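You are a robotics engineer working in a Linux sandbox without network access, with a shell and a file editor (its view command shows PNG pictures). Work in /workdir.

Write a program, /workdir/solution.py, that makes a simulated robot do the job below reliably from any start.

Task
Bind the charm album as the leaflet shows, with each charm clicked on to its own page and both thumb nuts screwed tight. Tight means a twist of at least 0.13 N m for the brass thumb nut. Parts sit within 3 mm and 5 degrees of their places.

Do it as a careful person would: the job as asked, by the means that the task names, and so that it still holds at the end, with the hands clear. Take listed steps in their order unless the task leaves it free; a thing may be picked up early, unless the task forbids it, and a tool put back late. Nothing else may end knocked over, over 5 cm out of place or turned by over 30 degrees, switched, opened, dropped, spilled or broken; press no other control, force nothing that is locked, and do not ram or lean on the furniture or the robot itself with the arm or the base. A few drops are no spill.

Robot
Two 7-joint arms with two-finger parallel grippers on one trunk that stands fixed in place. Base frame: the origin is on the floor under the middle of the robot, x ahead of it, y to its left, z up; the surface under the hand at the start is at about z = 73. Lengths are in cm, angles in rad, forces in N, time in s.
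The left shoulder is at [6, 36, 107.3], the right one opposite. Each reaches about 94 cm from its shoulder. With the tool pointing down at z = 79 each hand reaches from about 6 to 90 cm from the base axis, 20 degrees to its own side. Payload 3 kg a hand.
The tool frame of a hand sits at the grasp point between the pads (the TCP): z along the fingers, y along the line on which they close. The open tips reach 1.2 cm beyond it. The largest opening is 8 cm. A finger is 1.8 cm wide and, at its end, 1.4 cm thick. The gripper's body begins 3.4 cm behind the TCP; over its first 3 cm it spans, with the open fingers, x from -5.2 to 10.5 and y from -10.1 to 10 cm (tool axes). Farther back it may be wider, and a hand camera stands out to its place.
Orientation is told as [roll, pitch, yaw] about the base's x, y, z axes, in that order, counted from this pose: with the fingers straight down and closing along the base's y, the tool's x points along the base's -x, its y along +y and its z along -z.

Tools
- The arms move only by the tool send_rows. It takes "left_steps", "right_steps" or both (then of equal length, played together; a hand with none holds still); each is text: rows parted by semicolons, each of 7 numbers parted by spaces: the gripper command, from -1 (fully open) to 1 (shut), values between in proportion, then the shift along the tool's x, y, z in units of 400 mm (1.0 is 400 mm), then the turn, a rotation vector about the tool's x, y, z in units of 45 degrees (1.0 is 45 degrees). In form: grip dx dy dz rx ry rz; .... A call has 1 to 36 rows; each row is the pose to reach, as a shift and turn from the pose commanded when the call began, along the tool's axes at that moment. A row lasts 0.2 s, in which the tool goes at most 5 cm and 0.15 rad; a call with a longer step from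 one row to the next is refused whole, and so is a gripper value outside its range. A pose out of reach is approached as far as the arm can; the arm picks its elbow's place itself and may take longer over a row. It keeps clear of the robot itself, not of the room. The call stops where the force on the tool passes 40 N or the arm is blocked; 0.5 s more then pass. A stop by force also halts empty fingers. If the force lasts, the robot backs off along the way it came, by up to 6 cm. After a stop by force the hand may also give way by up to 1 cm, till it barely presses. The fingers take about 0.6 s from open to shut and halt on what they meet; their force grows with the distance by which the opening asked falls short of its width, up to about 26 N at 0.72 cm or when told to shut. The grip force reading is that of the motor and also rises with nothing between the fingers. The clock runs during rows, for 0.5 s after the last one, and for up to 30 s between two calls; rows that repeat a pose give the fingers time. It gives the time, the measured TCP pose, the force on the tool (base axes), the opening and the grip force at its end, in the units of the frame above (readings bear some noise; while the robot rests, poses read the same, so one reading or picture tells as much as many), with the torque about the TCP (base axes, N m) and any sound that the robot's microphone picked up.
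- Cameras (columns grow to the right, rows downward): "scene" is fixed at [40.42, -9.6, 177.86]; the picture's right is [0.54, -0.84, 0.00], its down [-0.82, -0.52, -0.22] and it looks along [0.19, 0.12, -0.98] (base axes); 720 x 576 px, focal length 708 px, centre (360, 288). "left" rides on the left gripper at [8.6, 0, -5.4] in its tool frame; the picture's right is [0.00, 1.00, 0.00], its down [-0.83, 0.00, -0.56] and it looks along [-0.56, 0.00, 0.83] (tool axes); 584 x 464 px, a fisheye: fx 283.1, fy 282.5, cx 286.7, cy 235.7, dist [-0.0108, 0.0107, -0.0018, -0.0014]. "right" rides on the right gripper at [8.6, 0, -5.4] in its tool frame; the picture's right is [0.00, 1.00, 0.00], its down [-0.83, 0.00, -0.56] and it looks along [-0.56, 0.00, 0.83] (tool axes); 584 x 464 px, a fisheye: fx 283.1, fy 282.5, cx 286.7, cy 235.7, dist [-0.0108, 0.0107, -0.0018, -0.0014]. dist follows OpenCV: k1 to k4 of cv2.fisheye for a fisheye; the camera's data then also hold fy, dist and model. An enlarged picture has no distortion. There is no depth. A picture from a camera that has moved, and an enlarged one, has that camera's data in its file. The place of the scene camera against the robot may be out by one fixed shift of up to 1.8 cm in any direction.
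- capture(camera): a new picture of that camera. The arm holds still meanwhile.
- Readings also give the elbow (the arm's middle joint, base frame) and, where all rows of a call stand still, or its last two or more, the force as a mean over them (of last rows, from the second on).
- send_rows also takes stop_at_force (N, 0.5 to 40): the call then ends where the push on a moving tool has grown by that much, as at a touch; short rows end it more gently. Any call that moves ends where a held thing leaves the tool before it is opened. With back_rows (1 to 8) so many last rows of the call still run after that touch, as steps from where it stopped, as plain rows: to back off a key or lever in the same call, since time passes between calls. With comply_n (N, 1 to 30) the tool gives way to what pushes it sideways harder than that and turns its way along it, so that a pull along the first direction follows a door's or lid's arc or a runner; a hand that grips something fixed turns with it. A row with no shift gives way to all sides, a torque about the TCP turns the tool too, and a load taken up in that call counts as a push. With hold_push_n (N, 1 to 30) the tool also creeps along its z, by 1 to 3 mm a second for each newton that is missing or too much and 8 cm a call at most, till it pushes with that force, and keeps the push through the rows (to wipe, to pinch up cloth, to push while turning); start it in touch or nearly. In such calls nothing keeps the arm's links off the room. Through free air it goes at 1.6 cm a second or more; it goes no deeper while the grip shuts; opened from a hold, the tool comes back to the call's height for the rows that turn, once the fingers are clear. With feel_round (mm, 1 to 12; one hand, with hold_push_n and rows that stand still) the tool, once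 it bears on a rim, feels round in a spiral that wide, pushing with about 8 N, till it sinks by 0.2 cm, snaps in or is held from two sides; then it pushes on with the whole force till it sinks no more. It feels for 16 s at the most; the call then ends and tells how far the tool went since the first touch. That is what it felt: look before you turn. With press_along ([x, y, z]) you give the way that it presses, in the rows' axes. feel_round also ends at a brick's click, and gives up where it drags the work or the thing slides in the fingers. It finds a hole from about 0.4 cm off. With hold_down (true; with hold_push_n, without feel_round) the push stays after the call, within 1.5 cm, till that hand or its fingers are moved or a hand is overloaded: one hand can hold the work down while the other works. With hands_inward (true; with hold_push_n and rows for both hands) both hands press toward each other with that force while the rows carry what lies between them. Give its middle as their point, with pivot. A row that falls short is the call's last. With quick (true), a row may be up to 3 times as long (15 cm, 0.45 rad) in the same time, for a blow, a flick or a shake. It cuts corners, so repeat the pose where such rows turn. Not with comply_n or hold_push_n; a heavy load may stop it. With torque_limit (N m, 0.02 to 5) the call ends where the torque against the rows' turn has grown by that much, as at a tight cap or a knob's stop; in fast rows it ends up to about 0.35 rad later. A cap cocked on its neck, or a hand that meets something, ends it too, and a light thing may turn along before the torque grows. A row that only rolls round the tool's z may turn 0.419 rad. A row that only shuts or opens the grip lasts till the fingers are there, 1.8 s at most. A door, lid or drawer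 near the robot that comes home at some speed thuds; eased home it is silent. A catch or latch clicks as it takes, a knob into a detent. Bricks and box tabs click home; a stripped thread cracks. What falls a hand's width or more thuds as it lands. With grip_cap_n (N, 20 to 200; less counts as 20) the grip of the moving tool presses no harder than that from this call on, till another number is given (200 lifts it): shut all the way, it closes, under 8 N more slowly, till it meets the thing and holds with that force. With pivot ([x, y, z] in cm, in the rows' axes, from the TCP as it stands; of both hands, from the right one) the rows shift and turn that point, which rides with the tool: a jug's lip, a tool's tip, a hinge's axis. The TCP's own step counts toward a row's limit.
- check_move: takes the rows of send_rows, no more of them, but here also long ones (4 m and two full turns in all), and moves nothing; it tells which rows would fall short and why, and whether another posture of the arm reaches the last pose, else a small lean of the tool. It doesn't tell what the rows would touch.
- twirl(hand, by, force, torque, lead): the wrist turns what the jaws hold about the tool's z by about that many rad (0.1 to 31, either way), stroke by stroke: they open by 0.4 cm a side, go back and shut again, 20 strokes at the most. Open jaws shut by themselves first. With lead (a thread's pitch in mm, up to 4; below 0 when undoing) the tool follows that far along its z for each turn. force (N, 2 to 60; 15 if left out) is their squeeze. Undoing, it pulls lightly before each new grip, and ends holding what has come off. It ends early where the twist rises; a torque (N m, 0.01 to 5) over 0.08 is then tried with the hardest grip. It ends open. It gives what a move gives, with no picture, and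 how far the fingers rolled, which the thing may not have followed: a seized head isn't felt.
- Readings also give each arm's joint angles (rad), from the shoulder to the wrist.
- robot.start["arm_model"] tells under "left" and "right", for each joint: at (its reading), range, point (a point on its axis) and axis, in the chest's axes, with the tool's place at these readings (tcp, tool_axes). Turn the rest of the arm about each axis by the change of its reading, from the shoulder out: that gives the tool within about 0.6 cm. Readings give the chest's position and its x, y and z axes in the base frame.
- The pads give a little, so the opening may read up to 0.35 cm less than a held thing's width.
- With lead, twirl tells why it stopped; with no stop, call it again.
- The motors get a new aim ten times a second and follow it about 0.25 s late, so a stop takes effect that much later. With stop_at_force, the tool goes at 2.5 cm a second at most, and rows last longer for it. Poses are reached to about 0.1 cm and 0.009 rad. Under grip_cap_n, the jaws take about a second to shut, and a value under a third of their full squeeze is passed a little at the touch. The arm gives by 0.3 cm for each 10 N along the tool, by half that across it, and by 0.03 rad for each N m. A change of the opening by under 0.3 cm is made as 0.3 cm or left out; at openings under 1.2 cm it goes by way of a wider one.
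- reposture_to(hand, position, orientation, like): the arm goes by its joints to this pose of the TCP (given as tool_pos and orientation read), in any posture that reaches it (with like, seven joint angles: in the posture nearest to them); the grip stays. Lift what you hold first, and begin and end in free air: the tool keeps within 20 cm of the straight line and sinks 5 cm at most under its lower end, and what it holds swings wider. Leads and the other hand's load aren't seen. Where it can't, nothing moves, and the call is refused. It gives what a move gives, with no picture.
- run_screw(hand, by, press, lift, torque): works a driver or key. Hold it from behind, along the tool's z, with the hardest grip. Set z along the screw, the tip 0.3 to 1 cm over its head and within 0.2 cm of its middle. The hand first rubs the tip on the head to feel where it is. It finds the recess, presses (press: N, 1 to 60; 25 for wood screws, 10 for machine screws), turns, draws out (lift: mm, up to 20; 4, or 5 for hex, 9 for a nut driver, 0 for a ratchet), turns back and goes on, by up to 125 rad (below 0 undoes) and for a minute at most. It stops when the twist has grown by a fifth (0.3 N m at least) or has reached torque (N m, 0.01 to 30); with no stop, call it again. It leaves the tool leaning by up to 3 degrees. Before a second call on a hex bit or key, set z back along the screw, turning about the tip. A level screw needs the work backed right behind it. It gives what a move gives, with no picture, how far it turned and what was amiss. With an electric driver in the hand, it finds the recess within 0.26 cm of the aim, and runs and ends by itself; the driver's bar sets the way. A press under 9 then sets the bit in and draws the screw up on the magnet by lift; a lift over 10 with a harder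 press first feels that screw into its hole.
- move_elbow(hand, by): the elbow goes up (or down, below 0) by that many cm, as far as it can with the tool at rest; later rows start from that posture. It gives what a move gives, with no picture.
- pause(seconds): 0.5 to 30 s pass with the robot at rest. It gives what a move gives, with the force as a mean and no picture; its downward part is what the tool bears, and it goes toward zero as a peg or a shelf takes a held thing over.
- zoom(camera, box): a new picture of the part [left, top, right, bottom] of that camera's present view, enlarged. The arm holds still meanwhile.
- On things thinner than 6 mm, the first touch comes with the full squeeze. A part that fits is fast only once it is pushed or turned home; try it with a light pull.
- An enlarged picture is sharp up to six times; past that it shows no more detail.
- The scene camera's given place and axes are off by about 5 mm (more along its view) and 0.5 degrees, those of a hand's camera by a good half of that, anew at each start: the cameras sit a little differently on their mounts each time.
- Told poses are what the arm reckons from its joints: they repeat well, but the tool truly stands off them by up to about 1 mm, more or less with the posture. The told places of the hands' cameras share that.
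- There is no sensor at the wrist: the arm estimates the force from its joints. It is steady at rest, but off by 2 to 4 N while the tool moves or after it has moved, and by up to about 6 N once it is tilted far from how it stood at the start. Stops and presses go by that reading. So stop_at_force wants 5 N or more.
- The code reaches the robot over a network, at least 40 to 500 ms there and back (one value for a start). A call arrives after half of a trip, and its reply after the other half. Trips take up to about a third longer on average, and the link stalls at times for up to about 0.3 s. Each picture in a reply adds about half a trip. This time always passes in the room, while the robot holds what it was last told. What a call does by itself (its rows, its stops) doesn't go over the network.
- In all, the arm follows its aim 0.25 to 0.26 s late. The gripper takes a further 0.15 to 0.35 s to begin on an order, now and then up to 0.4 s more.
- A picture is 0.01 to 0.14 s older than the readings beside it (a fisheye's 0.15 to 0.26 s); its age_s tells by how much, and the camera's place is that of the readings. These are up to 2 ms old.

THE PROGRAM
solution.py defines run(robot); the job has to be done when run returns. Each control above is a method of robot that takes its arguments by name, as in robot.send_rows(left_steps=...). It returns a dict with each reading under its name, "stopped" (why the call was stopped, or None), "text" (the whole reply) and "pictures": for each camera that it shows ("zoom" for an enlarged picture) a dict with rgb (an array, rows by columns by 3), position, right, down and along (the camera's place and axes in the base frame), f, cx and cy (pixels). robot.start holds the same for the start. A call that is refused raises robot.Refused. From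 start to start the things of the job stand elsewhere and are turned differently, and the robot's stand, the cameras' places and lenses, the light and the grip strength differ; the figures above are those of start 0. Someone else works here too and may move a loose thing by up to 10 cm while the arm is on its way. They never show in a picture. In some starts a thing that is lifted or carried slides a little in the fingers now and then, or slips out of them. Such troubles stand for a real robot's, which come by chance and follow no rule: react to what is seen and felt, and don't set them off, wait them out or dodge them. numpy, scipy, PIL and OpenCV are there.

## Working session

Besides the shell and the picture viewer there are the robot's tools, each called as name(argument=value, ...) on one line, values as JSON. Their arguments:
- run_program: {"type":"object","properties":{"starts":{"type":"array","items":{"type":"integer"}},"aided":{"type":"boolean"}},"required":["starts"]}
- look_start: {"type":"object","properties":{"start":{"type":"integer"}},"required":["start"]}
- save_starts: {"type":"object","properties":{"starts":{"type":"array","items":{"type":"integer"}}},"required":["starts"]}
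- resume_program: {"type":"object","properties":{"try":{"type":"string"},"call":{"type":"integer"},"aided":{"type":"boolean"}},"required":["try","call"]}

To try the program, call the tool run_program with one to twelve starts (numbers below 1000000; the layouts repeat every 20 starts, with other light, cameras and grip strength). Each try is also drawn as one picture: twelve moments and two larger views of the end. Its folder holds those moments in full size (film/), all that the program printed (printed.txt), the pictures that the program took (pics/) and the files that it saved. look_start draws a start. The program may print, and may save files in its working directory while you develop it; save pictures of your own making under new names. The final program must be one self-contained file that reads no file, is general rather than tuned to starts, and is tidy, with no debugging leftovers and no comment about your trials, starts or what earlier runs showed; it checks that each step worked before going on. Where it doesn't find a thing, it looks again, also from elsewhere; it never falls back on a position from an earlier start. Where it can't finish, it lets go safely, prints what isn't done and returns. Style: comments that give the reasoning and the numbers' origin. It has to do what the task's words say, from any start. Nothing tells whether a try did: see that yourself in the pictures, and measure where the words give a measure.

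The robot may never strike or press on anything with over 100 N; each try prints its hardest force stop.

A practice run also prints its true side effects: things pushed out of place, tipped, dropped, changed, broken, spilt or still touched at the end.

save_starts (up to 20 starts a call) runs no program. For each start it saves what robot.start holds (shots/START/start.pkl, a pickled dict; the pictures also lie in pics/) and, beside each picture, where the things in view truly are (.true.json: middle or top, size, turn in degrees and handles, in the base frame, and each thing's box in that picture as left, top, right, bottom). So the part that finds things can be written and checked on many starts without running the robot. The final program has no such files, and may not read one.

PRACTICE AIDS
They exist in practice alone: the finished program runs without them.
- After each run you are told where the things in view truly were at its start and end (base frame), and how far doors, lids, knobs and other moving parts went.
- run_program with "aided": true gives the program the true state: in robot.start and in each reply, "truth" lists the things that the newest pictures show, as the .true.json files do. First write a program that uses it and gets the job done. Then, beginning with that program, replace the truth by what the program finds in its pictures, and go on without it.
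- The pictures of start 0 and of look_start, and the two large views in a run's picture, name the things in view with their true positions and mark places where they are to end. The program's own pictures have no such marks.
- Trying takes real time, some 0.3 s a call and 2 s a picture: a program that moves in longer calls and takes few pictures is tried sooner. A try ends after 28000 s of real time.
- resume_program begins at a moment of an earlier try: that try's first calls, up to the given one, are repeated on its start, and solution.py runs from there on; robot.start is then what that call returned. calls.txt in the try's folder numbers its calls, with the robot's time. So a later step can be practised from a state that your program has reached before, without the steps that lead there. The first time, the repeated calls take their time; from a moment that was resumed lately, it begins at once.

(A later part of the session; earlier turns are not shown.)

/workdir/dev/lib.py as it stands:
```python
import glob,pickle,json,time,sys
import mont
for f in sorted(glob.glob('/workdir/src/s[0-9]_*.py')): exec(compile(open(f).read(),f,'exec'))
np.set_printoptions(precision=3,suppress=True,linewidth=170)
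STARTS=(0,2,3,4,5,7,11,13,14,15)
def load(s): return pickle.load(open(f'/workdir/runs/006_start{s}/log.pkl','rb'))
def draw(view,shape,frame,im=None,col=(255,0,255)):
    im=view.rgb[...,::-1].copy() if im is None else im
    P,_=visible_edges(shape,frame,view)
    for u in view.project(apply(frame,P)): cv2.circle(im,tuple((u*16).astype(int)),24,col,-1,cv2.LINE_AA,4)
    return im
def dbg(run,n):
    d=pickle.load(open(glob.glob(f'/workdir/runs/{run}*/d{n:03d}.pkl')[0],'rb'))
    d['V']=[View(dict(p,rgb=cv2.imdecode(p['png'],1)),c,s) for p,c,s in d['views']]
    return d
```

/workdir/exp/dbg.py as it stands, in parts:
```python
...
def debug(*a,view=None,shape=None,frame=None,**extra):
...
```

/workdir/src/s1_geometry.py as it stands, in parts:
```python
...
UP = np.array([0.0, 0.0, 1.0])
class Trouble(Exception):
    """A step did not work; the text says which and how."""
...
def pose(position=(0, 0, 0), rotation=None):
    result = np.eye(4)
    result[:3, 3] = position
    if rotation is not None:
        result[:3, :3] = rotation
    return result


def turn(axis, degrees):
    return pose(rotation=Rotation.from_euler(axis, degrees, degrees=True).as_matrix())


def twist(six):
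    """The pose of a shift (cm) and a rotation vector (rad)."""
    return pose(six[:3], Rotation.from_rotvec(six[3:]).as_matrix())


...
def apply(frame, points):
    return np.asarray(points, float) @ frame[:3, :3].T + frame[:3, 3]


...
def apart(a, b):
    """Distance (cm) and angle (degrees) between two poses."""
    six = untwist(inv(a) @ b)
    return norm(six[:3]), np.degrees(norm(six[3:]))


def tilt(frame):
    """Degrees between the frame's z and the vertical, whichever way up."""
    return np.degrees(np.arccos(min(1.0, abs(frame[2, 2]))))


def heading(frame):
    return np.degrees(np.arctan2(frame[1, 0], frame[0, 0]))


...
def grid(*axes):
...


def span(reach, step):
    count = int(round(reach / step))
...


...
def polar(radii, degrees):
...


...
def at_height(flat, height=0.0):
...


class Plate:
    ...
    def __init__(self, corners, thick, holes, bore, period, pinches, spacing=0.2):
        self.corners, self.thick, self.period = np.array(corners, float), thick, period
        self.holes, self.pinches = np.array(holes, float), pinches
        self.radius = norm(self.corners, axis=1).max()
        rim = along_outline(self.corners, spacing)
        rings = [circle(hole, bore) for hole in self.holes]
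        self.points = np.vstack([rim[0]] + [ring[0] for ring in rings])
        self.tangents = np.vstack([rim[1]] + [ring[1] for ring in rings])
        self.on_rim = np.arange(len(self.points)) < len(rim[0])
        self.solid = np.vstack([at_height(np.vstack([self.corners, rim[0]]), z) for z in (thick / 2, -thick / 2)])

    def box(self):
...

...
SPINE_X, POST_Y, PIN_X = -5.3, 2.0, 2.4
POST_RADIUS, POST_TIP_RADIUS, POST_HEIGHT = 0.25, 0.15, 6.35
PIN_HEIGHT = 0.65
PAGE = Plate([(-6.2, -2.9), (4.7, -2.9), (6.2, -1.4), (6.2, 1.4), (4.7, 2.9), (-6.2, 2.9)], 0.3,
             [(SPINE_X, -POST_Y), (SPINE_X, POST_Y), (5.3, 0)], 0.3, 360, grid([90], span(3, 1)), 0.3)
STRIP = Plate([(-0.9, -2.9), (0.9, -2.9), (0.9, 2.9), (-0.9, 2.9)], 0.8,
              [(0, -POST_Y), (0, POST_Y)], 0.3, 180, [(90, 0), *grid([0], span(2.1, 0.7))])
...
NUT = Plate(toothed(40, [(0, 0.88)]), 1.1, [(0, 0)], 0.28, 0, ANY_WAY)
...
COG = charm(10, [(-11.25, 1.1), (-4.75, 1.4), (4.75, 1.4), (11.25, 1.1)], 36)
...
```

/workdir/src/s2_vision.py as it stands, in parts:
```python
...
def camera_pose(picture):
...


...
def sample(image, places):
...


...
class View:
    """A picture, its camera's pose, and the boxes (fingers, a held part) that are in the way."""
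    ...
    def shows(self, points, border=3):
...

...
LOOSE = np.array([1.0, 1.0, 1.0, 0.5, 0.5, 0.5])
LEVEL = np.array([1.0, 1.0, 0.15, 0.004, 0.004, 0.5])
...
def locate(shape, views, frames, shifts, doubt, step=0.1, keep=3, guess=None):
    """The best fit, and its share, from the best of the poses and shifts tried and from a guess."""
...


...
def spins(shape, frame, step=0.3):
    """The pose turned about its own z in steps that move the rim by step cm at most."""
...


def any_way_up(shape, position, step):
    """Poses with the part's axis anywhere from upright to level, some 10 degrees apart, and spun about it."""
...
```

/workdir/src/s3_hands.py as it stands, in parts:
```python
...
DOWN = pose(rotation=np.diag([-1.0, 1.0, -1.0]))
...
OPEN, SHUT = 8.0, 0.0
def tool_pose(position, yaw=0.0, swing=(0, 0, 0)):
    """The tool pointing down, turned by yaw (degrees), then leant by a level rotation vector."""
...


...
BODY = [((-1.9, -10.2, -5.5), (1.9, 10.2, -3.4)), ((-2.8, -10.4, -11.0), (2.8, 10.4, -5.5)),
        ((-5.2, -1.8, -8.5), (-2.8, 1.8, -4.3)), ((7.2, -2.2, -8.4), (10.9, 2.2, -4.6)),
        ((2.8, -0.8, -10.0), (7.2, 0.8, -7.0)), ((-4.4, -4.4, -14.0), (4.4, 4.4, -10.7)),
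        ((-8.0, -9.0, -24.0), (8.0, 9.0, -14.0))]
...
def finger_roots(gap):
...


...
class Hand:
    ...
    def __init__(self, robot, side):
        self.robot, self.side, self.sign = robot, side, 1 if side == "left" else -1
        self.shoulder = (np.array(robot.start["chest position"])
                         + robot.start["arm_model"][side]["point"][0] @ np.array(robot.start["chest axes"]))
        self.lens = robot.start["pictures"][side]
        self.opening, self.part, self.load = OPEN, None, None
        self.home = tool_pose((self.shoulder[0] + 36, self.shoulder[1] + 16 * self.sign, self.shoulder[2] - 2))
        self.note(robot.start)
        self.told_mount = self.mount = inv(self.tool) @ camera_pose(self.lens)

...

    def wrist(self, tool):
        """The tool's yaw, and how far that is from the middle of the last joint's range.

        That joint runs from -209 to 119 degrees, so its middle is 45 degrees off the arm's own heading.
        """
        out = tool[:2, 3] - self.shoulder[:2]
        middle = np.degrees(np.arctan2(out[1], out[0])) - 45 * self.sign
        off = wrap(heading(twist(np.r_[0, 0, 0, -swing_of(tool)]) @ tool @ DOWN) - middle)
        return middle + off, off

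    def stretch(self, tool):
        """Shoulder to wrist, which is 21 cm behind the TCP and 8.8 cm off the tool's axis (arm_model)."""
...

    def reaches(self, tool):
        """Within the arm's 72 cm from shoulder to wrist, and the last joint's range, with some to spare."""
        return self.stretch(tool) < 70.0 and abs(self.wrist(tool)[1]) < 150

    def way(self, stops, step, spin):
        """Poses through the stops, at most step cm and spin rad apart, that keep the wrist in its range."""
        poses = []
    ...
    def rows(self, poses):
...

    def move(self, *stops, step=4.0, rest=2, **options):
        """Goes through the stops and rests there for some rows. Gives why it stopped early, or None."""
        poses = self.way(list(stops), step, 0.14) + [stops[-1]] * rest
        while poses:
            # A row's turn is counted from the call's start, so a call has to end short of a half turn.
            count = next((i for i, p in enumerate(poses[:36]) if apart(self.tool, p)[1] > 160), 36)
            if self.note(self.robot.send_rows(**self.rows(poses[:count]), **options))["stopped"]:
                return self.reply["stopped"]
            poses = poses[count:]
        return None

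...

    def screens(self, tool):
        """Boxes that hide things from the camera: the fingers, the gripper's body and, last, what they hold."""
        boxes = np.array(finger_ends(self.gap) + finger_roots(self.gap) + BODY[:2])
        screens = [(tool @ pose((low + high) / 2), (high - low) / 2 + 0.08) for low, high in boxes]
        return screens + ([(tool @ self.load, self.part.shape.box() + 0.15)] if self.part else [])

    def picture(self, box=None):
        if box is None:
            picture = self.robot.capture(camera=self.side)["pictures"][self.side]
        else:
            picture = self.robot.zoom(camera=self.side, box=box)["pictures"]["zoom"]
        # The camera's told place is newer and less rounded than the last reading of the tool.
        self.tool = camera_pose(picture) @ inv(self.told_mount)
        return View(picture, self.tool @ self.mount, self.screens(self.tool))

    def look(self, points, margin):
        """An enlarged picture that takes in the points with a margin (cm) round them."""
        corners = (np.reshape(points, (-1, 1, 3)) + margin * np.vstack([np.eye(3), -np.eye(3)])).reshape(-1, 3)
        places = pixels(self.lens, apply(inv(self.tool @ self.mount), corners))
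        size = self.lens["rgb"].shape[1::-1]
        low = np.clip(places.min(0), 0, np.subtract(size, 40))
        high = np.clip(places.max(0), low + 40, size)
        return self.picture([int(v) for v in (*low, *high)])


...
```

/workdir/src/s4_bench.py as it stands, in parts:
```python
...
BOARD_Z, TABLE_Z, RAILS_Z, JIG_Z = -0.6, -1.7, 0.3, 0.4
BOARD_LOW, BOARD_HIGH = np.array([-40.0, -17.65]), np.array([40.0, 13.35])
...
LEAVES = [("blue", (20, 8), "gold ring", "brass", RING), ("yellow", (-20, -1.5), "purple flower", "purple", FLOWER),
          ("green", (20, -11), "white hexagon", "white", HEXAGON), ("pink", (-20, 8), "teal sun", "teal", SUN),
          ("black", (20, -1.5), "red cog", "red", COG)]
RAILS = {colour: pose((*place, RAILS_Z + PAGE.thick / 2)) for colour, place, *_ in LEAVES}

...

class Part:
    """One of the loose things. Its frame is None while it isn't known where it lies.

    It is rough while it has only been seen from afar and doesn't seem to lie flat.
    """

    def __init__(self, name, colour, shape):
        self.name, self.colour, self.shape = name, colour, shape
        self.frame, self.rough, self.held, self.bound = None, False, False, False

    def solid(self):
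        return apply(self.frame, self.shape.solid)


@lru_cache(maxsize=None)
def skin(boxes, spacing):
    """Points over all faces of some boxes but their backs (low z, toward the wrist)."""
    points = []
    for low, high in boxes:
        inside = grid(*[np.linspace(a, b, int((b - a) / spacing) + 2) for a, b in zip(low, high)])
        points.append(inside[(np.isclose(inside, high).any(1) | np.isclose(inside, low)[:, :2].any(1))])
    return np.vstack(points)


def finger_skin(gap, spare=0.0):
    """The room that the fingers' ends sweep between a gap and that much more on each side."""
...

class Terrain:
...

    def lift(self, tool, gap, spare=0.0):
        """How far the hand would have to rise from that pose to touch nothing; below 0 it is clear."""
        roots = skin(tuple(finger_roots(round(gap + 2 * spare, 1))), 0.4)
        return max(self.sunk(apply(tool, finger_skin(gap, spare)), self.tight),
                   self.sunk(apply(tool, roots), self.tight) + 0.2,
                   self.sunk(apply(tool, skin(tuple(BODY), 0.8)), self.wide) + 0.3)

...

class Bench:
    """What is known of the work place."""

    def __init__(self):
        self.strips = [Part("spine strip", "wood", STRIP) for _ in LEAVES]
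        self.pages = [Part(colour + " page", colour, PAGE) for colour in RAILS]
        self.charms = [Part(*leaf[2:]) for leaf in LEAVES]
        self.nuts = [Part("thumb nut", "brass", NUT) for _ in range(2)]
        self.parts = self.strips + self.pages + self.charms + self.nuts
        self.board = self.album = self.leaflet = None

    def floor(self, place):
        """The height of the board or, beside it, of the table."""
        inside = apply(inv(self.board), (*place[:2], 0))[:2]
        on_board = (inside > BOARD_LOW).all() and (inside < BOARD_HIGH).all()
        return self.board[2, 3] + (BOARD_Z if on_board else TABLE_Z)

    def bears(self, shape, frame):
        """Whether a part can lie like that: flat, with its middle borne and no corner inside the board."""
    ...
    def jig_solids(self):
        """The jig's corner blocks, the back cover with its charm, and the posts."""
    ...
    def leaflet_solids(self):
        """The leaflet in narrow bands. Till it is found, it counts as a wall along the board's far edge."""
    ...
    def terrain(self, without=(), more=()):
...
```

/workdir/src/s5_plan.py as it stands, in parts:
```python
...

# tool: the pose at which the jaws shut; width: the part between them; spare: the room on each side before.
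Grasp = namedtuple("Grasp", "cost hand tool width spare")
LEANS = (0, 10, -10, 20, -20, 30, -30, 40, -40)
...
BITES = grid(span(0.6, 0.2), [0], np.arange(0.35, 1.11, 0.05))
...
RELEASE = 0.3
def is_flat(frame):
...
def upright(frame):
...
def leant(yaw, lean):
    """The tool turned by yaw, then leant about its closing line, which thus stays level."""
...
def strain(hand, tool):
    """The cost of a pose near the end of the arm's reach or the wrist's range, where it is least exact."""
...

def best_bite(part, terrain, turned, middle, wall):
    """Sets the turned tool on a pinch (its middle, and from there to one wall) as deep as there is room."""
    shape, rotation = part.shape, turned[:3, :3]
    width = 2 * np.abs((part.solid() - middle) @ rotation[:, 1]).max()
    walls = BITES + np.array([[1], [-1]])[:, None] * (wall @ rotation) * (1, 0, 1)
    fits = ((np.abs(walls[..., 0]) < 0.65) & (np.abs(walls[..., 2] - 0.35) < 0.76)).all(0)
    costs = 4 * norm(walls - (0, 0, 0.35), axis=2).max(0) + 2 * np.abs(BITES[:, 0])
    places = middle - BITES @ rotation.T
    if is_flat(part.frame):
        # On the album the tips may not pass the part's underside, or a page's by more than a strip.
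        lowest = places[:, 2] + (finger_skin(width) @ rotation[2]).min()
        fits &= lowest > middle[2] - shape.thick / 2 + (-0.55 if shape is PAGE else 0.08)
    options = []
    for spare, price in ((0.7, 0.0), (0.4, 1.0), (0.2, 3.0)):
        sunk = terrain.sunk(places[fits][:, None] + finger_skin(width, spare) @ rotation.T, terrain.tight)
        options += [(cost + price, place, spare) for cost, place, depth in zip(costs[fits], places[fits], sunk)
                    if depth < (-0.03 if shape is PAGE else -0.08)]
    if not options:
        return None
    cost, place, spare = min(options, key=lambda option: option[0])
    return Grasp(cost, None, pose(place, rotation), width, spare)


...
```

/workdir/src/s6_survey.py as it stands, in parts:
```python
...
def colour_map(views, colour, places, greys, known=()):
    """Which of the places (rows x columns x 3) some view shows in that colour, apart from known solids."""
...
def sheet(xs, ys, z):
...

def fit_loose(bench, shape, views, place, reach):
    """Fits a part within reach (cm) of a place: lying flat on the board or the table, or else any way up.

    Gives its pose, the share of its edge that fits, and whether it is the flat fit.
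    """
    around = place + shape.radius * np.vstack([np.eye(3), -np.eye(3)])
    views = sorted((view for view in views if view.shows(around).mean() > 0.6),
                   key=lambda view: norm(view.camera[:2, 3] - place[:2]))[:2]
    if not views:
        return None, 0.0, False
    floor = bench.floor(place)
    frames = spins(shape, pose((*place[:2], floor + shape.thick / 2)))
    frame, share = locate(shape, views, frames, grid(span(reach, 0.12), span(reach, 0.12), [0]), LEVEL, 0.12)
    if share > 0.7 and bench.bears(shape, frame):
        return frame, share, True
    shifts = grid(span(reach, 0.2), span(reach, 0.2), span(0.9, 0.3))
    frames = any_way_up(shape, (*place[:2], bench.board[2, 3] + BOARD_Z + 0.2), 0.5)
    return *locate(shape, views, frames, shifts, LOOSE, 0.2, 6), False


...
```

```bash
cd /workdir && python3 - <<'E'
# ---- geometry
p='src/s1_geometry.py'; s=open(p).read()
s=s.replace('''        self.solid = np.vstack([at_height(np.vstack([self.corners, rim[0]]), z) for z in (thick / 2, -thick / 2)])
''','''        inner = grid(*[span(0.7 * half, 0.9) for half in self.box()[:2]])
        face = np.vstack([self.corners, rim[0], self.holes, inner])
        self.solid = np.vstack([at_height(face, thick / 2), at_height(face, -thick / 2)])
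''')
s=s.replace("0.3, 360, grid([90], span(3, 1)), 0.3)","0.3, 360, grid([90], (-SPINE_X, 3, 0, -3)), 0.3)")
s=s.replace("PIN_HEIGHT = 0.65\n","PIN_HEIGHT = 0.65\n# The posts' thread ends in a small ledge this far under their tips, on which a hole can catch.\nLEDGE = 0.91\n")
open(p,'w').write(s)

# ---- hands
p='src/s3_hands.py'; s=open(p).read()
a=s.index('        self.opening, self.part, self.load = OPEN, None, None'); b=s.index('    def wrist')
s=s[:a]+'''        # What it holds: the part, its pose in the tool's frame and its width between the jaws.
        self.opening, self.part, self.load, self.width = OPEN, None, None, None
        self.sounds, self.beyond = [], []
        self.home = tool_pose((self.shoulder[0] + 36, self.shoulder[1] + 16 * self.sign, self.shoulder[2] - 2))
        self.note(robot.start)
        self.mount = inv(self.tool) @ camera_pose(self.lens)

    def note(self, reply):
        angles = reply[self.side + "_orientation"]
        self.tool = pose(reply[self.side + "_tool_pos"], Rotation.from_euler("xyz", angles).as_matrix()) @ DOWN
        self.gap = reply[self.side + "_finger_gap"]
        self.sounds += re.findall(r"\\w+", str(reply.get("heard", "")))
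        self.reply = reply
        return reply["stopped"]

    def ask(self, control, **arguments):
        try:
            return getattr(self.robot, control)(**arguments)
        except self.robot.Refused as refusal:
            raise Trouble(f"the {self.side} arm refused {control}: {refusal}") from refusal

    def holds(self):
        """The pads give by up to 0.35 cm, and they sink between a charm's teeth by a little more."""
        return self.part is not None and self.width - 0.65 < self.gap < self.width + 0.3

'''+s[b:]
a=s.index('    def reaches'); b=s.index('    def way')
s=s[:a]+'''    def reaches(self, tool):
        """Within the arm's 72 cm and the last joint's range, with some to spare, and not where it fell short."""
        return (self.stretch(tool) < 70.0 and abs(self.wrist(tool)[1]) < 150
                and not any(np.less(apart(tool, other), (7, 12)).all() for other in self.beyond))

'''+s[b:]
a=s.index('    def move('); b=s.index('    def screens')
s=s[:a]+'''    def move(self, *stops, step=4.8, grip=None, **options):
        """Sets the jaws first if asked, then goes through the stops. Gives why it stopped early, or None."""
        poses = self.way(list(stops), step, 0.14) + [stops[-1]]
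        if grip is not None:
            self.opening, poses = grip, [self.tool] * 2 + poses
        while poses:
            # A row's turn is counted from the call's start, so a call has to end short of a half turn.
            count = next((i for i, p in enumerate(poses[:36]) if apart(self.tool, p)[1] > 160), 36)
            stopped = self.note(self.ask("send_rows", **self.rows(poses[:count]), **options))
            if stopped:
                return stopped
            poses = poses[count:]
        return None

    def touch(self, tool):
        """Moves gently, and stops at a push of 7 N: the force reading itself wanders by up to 4."""
        return self.move(tool, step=0.45, stop_at_force=7)

'''+s[b:]
a=s.index('    def picture('); b=s.index('    def look(')
s=s[:a]+'''    def picture(self, box=None):
        """A view placed by the arm's own reading, so that seeing and moving share their errors."""
        if box is None:
            picture = self.ask("capture", camera=self.side)["pictures"][self.side]
        else:
            picture = self.ask("zoom", camera=self.side, box=box)["pictures"]["zoom"]
        return View(picture, self.tool @ self.mount, self.screens(self.tool))

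'''+s[b:]
open(p,'w').write(s)
p='src/s1_geometry.py'; s=open(p).read(); s="import re\n"+s; open(p,'w').write(s)

# ---- bench
p='src/s4_bench.py'; s=open(p).read()
a=s.index('class Part'); b=s.index('@lru_cache')
s=s[:a]+'''class Part:
    """One of the loose things.

    Its frame is None while it is held or lost; last is then where it was last known to be. It is rough
    while it needs a close look before it is taken. Its seat is its pose on the album or, if it has one,
    on its page.
    """

    def __init__(self, name, colour, shape, seat=None, page=None):
        self.name, self.colour, self.shape, self.seat, self.page = name, colour, shape, seat, page
        self.frame = self.last = None
        self.rough = self.held = self.bound = False

    def solid(self):
        return apply(self.frame, self.shape.solid)

    def lose(self, place):
        self.frame, self.last, self.held = None, place, False


def strip_seat(level):
    return pose((SPINE_X, 0, level * LEAF + STRIP.thick / 2))


'''+s[b:]
s=s.replace('''RAILS = {colour''','''LEAF = STRIP.thick + PAGE.thick
STACK = len(LEAVES) * LEAF
# A nut slips this far on to its post before the thread takes it.
NUT_ENTRY = 0.37
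RAILS = {colour''')
a=s.index('        self.strips = ['); b=s.index('        self.parts = self.strips')
s=s[:a]+'''        self.strips = [Part("spine strip", "wood", STRIP, strip_seat(len(LEAVES) - 1)) for _ in LEAVES]
        self.pages = [Part(colour + " page", colour, PAGE, pose(UP * ((level + 1) * LEAF - PAGE.thick / 2)))
                      for level, colour in enumerate(RAILS)]
        # In the leaflet a corner or tooth of each charm points along its page; the cog's is 12.75 degrees off.
        on_pin = pose((PIN_X, 0, (PAGE.thick + COG.thick) / 2))
        self.charms = [Part(name, colour, shape, on_pin @ turn("z", 12.75 * (shape is COG)), page)
                       for (_, _, name, colour, shape), page in zip(LEAVES, self.pages)]
        self.nuts = [Part("thumb nut", "brass", NUT, pose((*hole, POST_HEIGHT - NUT_ENTRY + NUT.thick / 2)))
                     for hole in PAGE.holes[:2]]
'''+s[b:]
s=s.replace("self.parts = self.strips + self.pages + self.charms + self.nuts","self.parts = self.pages + self.nuts + self.charms + self.strips")
s=s.replace('''    def floor(self, place):''','''    def seat(self, part):
        if part.page is None:
            return self.album @ part.seat
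        return (part.page.frame if part.page.bound else self.seat(part.page)) @ part.seat

    def stack(self):
        """How high the album's spine is so far."""
        return sum(part.shape.thick for part in self.strips + self.pages if part.bound)

    def floor(self, place):''')
open(p,'w').write(s)

# ---- survey
p='src/s6_survey.py'; s=open(p).read()
a=s.index('def fit_loose')
s=s[:a]+'''def fit_loose(bench, shape, views, place, reach, step=0.2):
    """Fits a part within reach (cm) of a place: lying flat on the board or the table, or else any way up.

    Gives its pose, the share of its edge that fits, and whether it is the flat fit.
    """
    around = place + shape.radius * np.vstack([np.eye(3), -np.eye(3)])
    views = sorted((view for view in views if view.shows(around).mean() > 0.6),
                   key=lambda view: norm(view.camera[:2, 3] - place[:2]))[:2]
    if not views:
        return None, 0.0, False
    frames = spins(shape, pose((*place[:2], bench.floor(place) + shape.thick / 2)))
    flat, flat_share = locate(shape, views, frames, grid(span(reach, 0.12), span(reach, 0.12), [0]), LEVEL, 0.12)
    if flat_share > 0.7 and bench.bears(shape, flat):
        return flat, flat_share, True
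    shifts = grid(span(reach, step), span(reach, step), span(1.0, 1.5 * step))
    frame, share = locate(shape, views, any_way_up(shape, place, 2.5 * step), shifts, LOOSE, step, 6)
    if flat_share > share - 0.05 and bench.bears(shape, flat):
        return flat, flat_share, True
    return frame, share, False


def find_parts(bench, views, height=None):
    """Looks for the lost parts, first by colour, then by shape.

    Pages and the album, whose print has the parts' colours, are left out, unless a height (in the
    board's frame) is given at which to look on top of things.
    """
    cell = 0.2
    xs = np.arange(BOARD_LOW[0] - 8, BOARD_HIGH[0] + 12, cell)
    ys = np.arange(BOARD_LOW[1] - 6, BOARD_HIGH[1] + 10, cell)
    places = apply(bench.board, sheet(xs, ys, BOARD_Z + 0.4 if height is None else height))
    greys = apply(bench.board, grid(span(39, 1), np.arange(-17, 13), [BOARD_Z]))
    for colour in dict.fromkeys(part.colour for part in bench.parts):
        lost = [part for part in bench.parts if part.colour == colour and part.frame is None and not part.held]
        if not lost:
            continue
        known = [part.solid() for part in bench.parts if part.frame is not None
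                 and (height is None or part.colour == colour and not part.bound)]
        known += [np.vstack(bench.leaflet_solids()[::12])] + (bench.jig_solids() if height is None else [])
        seen = colour_map(views, colour, places, greys, known)
        shapes = {part.shape for part in lost}
        radius = max(shape.radius for shape in shapes)
        size = 25 if PAGE in shapes else 7
        fits = []
        for _ in range(len(lost) + 3):
            cover = cv2.blur(seen, (size, size))
            at = np.unravel_index(cover.argmax(), cover.shape)
            if cover[at] < 0.25 or sum(fit[0] > 1.1 for fit in fits) >= len(lost):
                break
            # The middle of the patch round that peak is the first guess of the part's middle.
            away = norm(places - places[at], axis=2)
            place = np.average(places.reshape(-1, 3), 0, (seen * (away < 1.3 * radius)).ravel())
            frame, share, flat, shape = max(((*fit_loose(bench, shape, views, place, 0.8 + radius / 4), shape)
                                             for shape in shapes), key=lambda fit: fit[1] + 0.1 * fit[2])
            if share > 0.5:
                face = apply(inv(bench.board) @ frame, 0.7 * shape.solid)
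                fill = sample(seen, ((face[None, :, :2] - (xs[0], ys[0])) / cell)[..., ::-1]).mean()
                bound = any(part.bound and apart(part.frame, frame)[0] < 0.7 for part in bench.parts)
                if fill > 0.35 and not bound:
                    fits.append((share + 0.1 * flat + 0.2 * fill, frame, flat, shape))
                    seen[(np.abs(apply(inv(frame), places)) < shape.box() + (0.8, 0.8, 2.0)).all(2)] = 0
            seen[away < 1.2] = 0
        for score, frame, flat, shape in sorted(fits, key=lambda fit: -fit[0]):
            part = next((part for part in lost if part.shape is shape and part.frame is None), None)
            if part and all(other.frame is None or apart(other.frame, frame)[0] > 1.4 for other in lost):
                part.frame, part.rough = upright(frame), not flat
                debug("found", part.name, score, apply(inv(bench.board), frame[:3, 3]), tilt(frame), flat)
'''
open(p,'w').write(s)

# ---- planner
p='src/s5_plan.py'; s=open(p).read()
s=s.replace('''# tool: the pose at which the jaws shut; width: the part between them; spare: the room on each side before.
Grasp = namedtuple("Grasp", "cost hand tool width spare")''','''# tool: the pose at which the jaws shut; width: the part between them; spare: the room on each side before;
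# load: the part's pose in the tool's frame once the jaws have squared it up.
Grasp = namedtuple("Grasp", "cost hand tool width spare load")''')
a=s.index('def best_bite')
s=s[:a]+'''def best_bite(part, terrain, turned, pinch):
    """Sets the turned tool on a pinch (a frame whose x runs through both walls) as deep as there is room."""
    shape, rotation, middle = part.shape, turned[:3, :3], pinch[:3, 3]
    half = (apply(inv(pinch), part.solid())[:, 0]).max()
    width = 2 * np.abs((part.solid() - middle) @ rotation[:, 1]).max()
    walls = BITES + np.array([[1], [-1]])[:, None] * (half * pinch[:3, 0] @ rotation) * (1, 0, 1)
    fits = ((np.abs(walls[..., 0]) < 0.65) & (np.abs(walls[..., 2] - 0.35) < 0.76)).all(0)
    costs = 4 * norm(walls - (0, 0, 0.35), axis=2).max(0) + 2 * np.abs(BITES[:, 0])
    places = middle - BITES @ rotation.T
    if is_flat(part.frame):
        # On the album the tips have to stay over what the part is put on; beside a page there is room.
        lowest = places[:, 2] + (finger_skin(width) @ rotation[2]).min()
        fits &= lowest > middle[2] - shape.thick / 2 + {PAGE: -0.55, STRIP: 0.08, NUT: 0.24}.get(shape, 0.14)
    options = []
    for spare, price in ((0.7, 0.0), (0.4, 1.0), (0.2, 3.0)):
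        sunk = terrain.sunk(places[fits][:, None] + finger_skin(width, spare) @ rotation.T, terrain.tight)
        options += [(cost + price, place, spare) for cost, place, depth in zip(costs[fits], places[fits], sunk)
                    if depth < (-0.03 if shape is PAGE else -0.08)]
        if options:
            break
    if not options:
        return None
    cost, place, spare = min(options, key=lambda option: option[0])
    tool = pose(place, rotation)
    held = inv(tool) @ pinch
    squared = twist(np.r_[held[:3, 3], np.cross(held[:3, 0], (0, np.sign(held[1, 0]), 0))]) @ pose(rotation=held[:3, :3])
    return Grasp(cost, None, tool, width, spare, squared @ inv(pinch) @ part.frame)


def grasps(part, hands, terrain):
    """The ways to take a part that touch nothing else, cheapest first."""
    found = []
    for number, (angle, offset) in enumerate(part.shape.pinches):
        pinch = part.frame @ turn("z", angle) @ pose((0, offset, 0))
        slope = np.degrees(np.arcsin(abs(pinch[2, 0])))
        if slope > (35 if part.shape is STRIP else 16):
            continue
        # A strip or a page is best held by its first pinch, which runs through both holes: then a
        # push of the posts can't pivot it between the pads.
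        price = slope / 5 + (3 + abs(offset) / 2 if number and len(part.shape.holes) > 1 else 0)
        for side, lean in grid((90, -90), LEANS[:-2] if part.shape is PAGE else LEANS):
            turned = leant(heading(pinch) + side, lean)
            near = pose(pinch[:3, 3]) @ turned @ pose((0, 0, -0.8))
            able = [hand for hand in hands if hand.reaches(near)]
            grasp = able and terrain.body_lift(near) < 0.6 and best_bite(part, terrain, turned, pinch)
            if grasp and terrain.lift(grasp.tool, grasp.width, grasp.spare) < 0:
                cost = grasp.cost + price + (lean / 20) ** 2
                found += [grasp._replace(cost=cost + strain(hand, grasp.tool), hand=hand) for hand in able]
    return sorted(found, key=lambda grasp: grasp.cost)


def entry(part):
    """How high over its seat a part is when it first meets the posts or the pin."""
    return PIN_HEIGHT if part.page else POST_HEIGHT - part.seat[2, 3] + part.shape.thick / 2


def placing(part, hand, load, width, seat, terrain):
    """The best way to bring a held part to its seat, or None.

    Gives the cost, the tool's pose with the part on the seat, and how far over that the hand has to let
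    go because its body would meet the posts. Once past their ledge, a strip or a page slides down by
    itself; a charm or a nut has to be brought all the way.
    """
    shape = part.shape
    most = np.clip(entry(part) - LEDGE - 0.4, 0.0, 2.2) if len(shape.holes) > 1 else 0.0
    if shape is NUT and (tilt(load) > 3 or norm(load[:2, 3]) > 0.2):
        return None
    if shape is PAGE and abs(apply(inv(load), (0, 0, 0.4))[0] - SPINE_X) > 1.2:
        return None
    options = []
    for spin in np.arange(0, 360, shape.period or 15):
        # Strips, charms and nuts are alike on both faces.
        tool = seat @ turn("z", spin) @ inv(load if load[2, 2] < 0 or shape is PAGE else load @ turn("x", 180))
        if tool[2, 2] > -0.7 or abs(tool[2, 1]) > 0.15 or not hand.reaches(tool):
            continue
        short = max(0.0, terrain.lift(tool, width, RELEASE))
        if short <= most:
            turning = apart(hand.tool, tool)[1] / 60 if hand.part else 0.0
            options.append((strain(hand, tool) + short + terrain.crowding(tool) + turning, tool, short))
    return min(options, key=lambda option: option[0], default=None)


def levelling(load):
    """The leans at which a held part may be let go over the board, best first, with its tilt then.

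    From 35 degrees even a nut, the tallest part, still falls on to its face.
    """
    options = [(lean, tilt(leant(0, lean) @ load)) for lean in range(-40, 41, 2)]
    return sorted((option for option in options if option[1] < 35), key=lambda option: option[1] + option[0] ** 2 / 100)


def direct_plans(part, seat, terrain, options):
    """Those of the grasps from which the part can go straight to its seat, with the cost of that added."""
    best = np.inf
    for grasp in options:
        if grasp.cost > best:
            break
        way = placing(part, grasp.hand, grasp.load, grasp.width, seat, terrain)
        if way:
            best = min(best, grasp.cost + way[0])
            yield grasp._replace(cost=grasp.cost + way[0])


def plans(part, hands, seat, terrain):
    """Grasps for a part, best first. One after which it has to be laid down and taken anew costs 8 more."""
    options = grasps(part, hands, terrain)
    found = list(direct_plans(part, seat, terrain, options[:60]))
    for grasp in options[:40]:
        if found and grasp.cost + 8 > min(other.cost for other in found):
            break
        for _, left in levelling(grasp.load)[:1]:
            found.append(grasp._replace(cost=grasp.cost + 8 + left / 10 + (20 if part.shape is PAGE else 0)))
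    return sorted(found, key=lambda grasp: grasp.cost)


def way_out(part, grasp, terrain):
    """The sideways shift that a part needs before it can rise, as when it lies under a page's corner."""
    top = at_height(part.solid()[:, :2], part.solid()[:, 2].max() + 0.05)
    for shift in at_height(np.vstack([(0, 0)] + [polar(far, np.arange(0, 360, 30)) for far in (0.4, 0.8, 1.3, 2)])):
        if (terrain.sunk(top + shift, terrain.tight if shift.any() else terrain.heights) < 0
                and terrain.lift(pose(shift) @ grasp.tool, grasp.width) < 0):
            return shift
    return np.zeros(3)
'''
open(p,'w').write(s)
p='src/s4_bench.py'; s=open(p).read()
a=s.index('    def lift('); b=s.index('class Bench')
s=s[:a]+'''    def body_lift(self, tool):
        return self.sunk(apply(tool, skin(tuple(BODY), 0.8)), self.wide) + 0.3

    def lift(self, tool, gap, spare=0.0):
        """How far the hand would have to rise from that pose to touch nothing; below 0 it is clear."""
        roots = skin(tuple(finger_roots(round(gap + 2 * spare, 1))), 0.4)
        return max(self.sunk(apply(tool, finger_skin(gap, round(spare, 1))), self.tight),
                   self.sunk(apply(tool, roots), self.tight) + 0.2, self.body_lift(tool))

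    def crowding(self, tool):
        """A small cost for a pose whose body stands over something near, as the posts."""
        return 0.3 * max(0.0, 2 + self.body_lift(tool))


'''+s[b:]
open(p,'w').write(s)
E
sed -i 's/^for f in sorted/def debug(*a,**k): pass\nfor f in sorted/' dev/lib.py; sed -i 's/p.share/0/' dev/f1.py; cd dev; python3 f1.py 15 4 5 13
```

```text
15 board [-0.5   0.25  0.  ] [-0.06  -0.024  0.207  0.032] leaf [-3.372 17.077 -2.689] [0.1 0.8 0.9 9.4]
    str 0.00 e0.20 | str 0.00 e0.10 | str 0.00 e0.15 t15/16R | str 0.00 e0.21 t20/19R | str 0.00 e0.54 t3/0R | rin 0.00 e0.10 | flo 0.00 e0.10 | hex 0.00 e0.17 | sun 0.00 e0.56 t66/30R | cog 0.00 e0.16 | nut 0.00 e21.94 | nut 0.00 e0.14
4 board [ 0.   -0.25  0.  ] [-0.052 -0.033  0.05   0.038] leaf [-2.612 19.488 -6.443] [0.1 0.8 1.4 4.9]
    str 0.00 e0.14 | str 0.00 e0.10 | str 0.00 e0.04 | str 0.00 e0.07 | str 0.00 e0.07 | rin 0.00 e0.09 | flo 0.00 e0.11 | hex 0.00 e0.17 | sun 0.00 e0.13 | cog 0.00 e0.96 t74/48R | nut 0.00 e36.78 t0/90 | nut 0.00 e0.20 t84/90R
5 board [-0.5   0.25  0.  ] [-0.074  0.042 -0.172 -0.05 ] leaf [ 2.355 17.667 -5.647] [0.1 0.8 1.3 4.3]
    str 0.00 e0.13 | str 0.00 e0.16 | str 0.00 e0.18 | str 0.00 e0.18 t0/180 | str 0.00 e0.20 | rin 0.00 e0.21 | flo 0.00 e0.19 | hex 0.00 e0.19 | sun 0.00 e0.18 | cog 0.00 e0.18 | nut 0.00 e37.57 | nut 0.00 e0.18
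13 board [ 0.   -0.25  0.  ] [-0.087 -0.033  0.07   0.116] leaf [ 4.918 18.964 -4.894] [0.1 0.7 1.2 6.7]
    str 0.00 e0.12 | str 0.00 e0.14 | str 0.00 e0.13 t19/20R | str 0.00 e0.06 | str 0.00 e0.82 t57/29R | rin 0.00 e0.08 | flo 0.00 e0.08 | white hexagon LOST | sun 0.00 e0.07 | cog 0.00 e0.10 | nut 0.00 e9.72 t0/180 | nut 0.00 e0.05 t0/180
```

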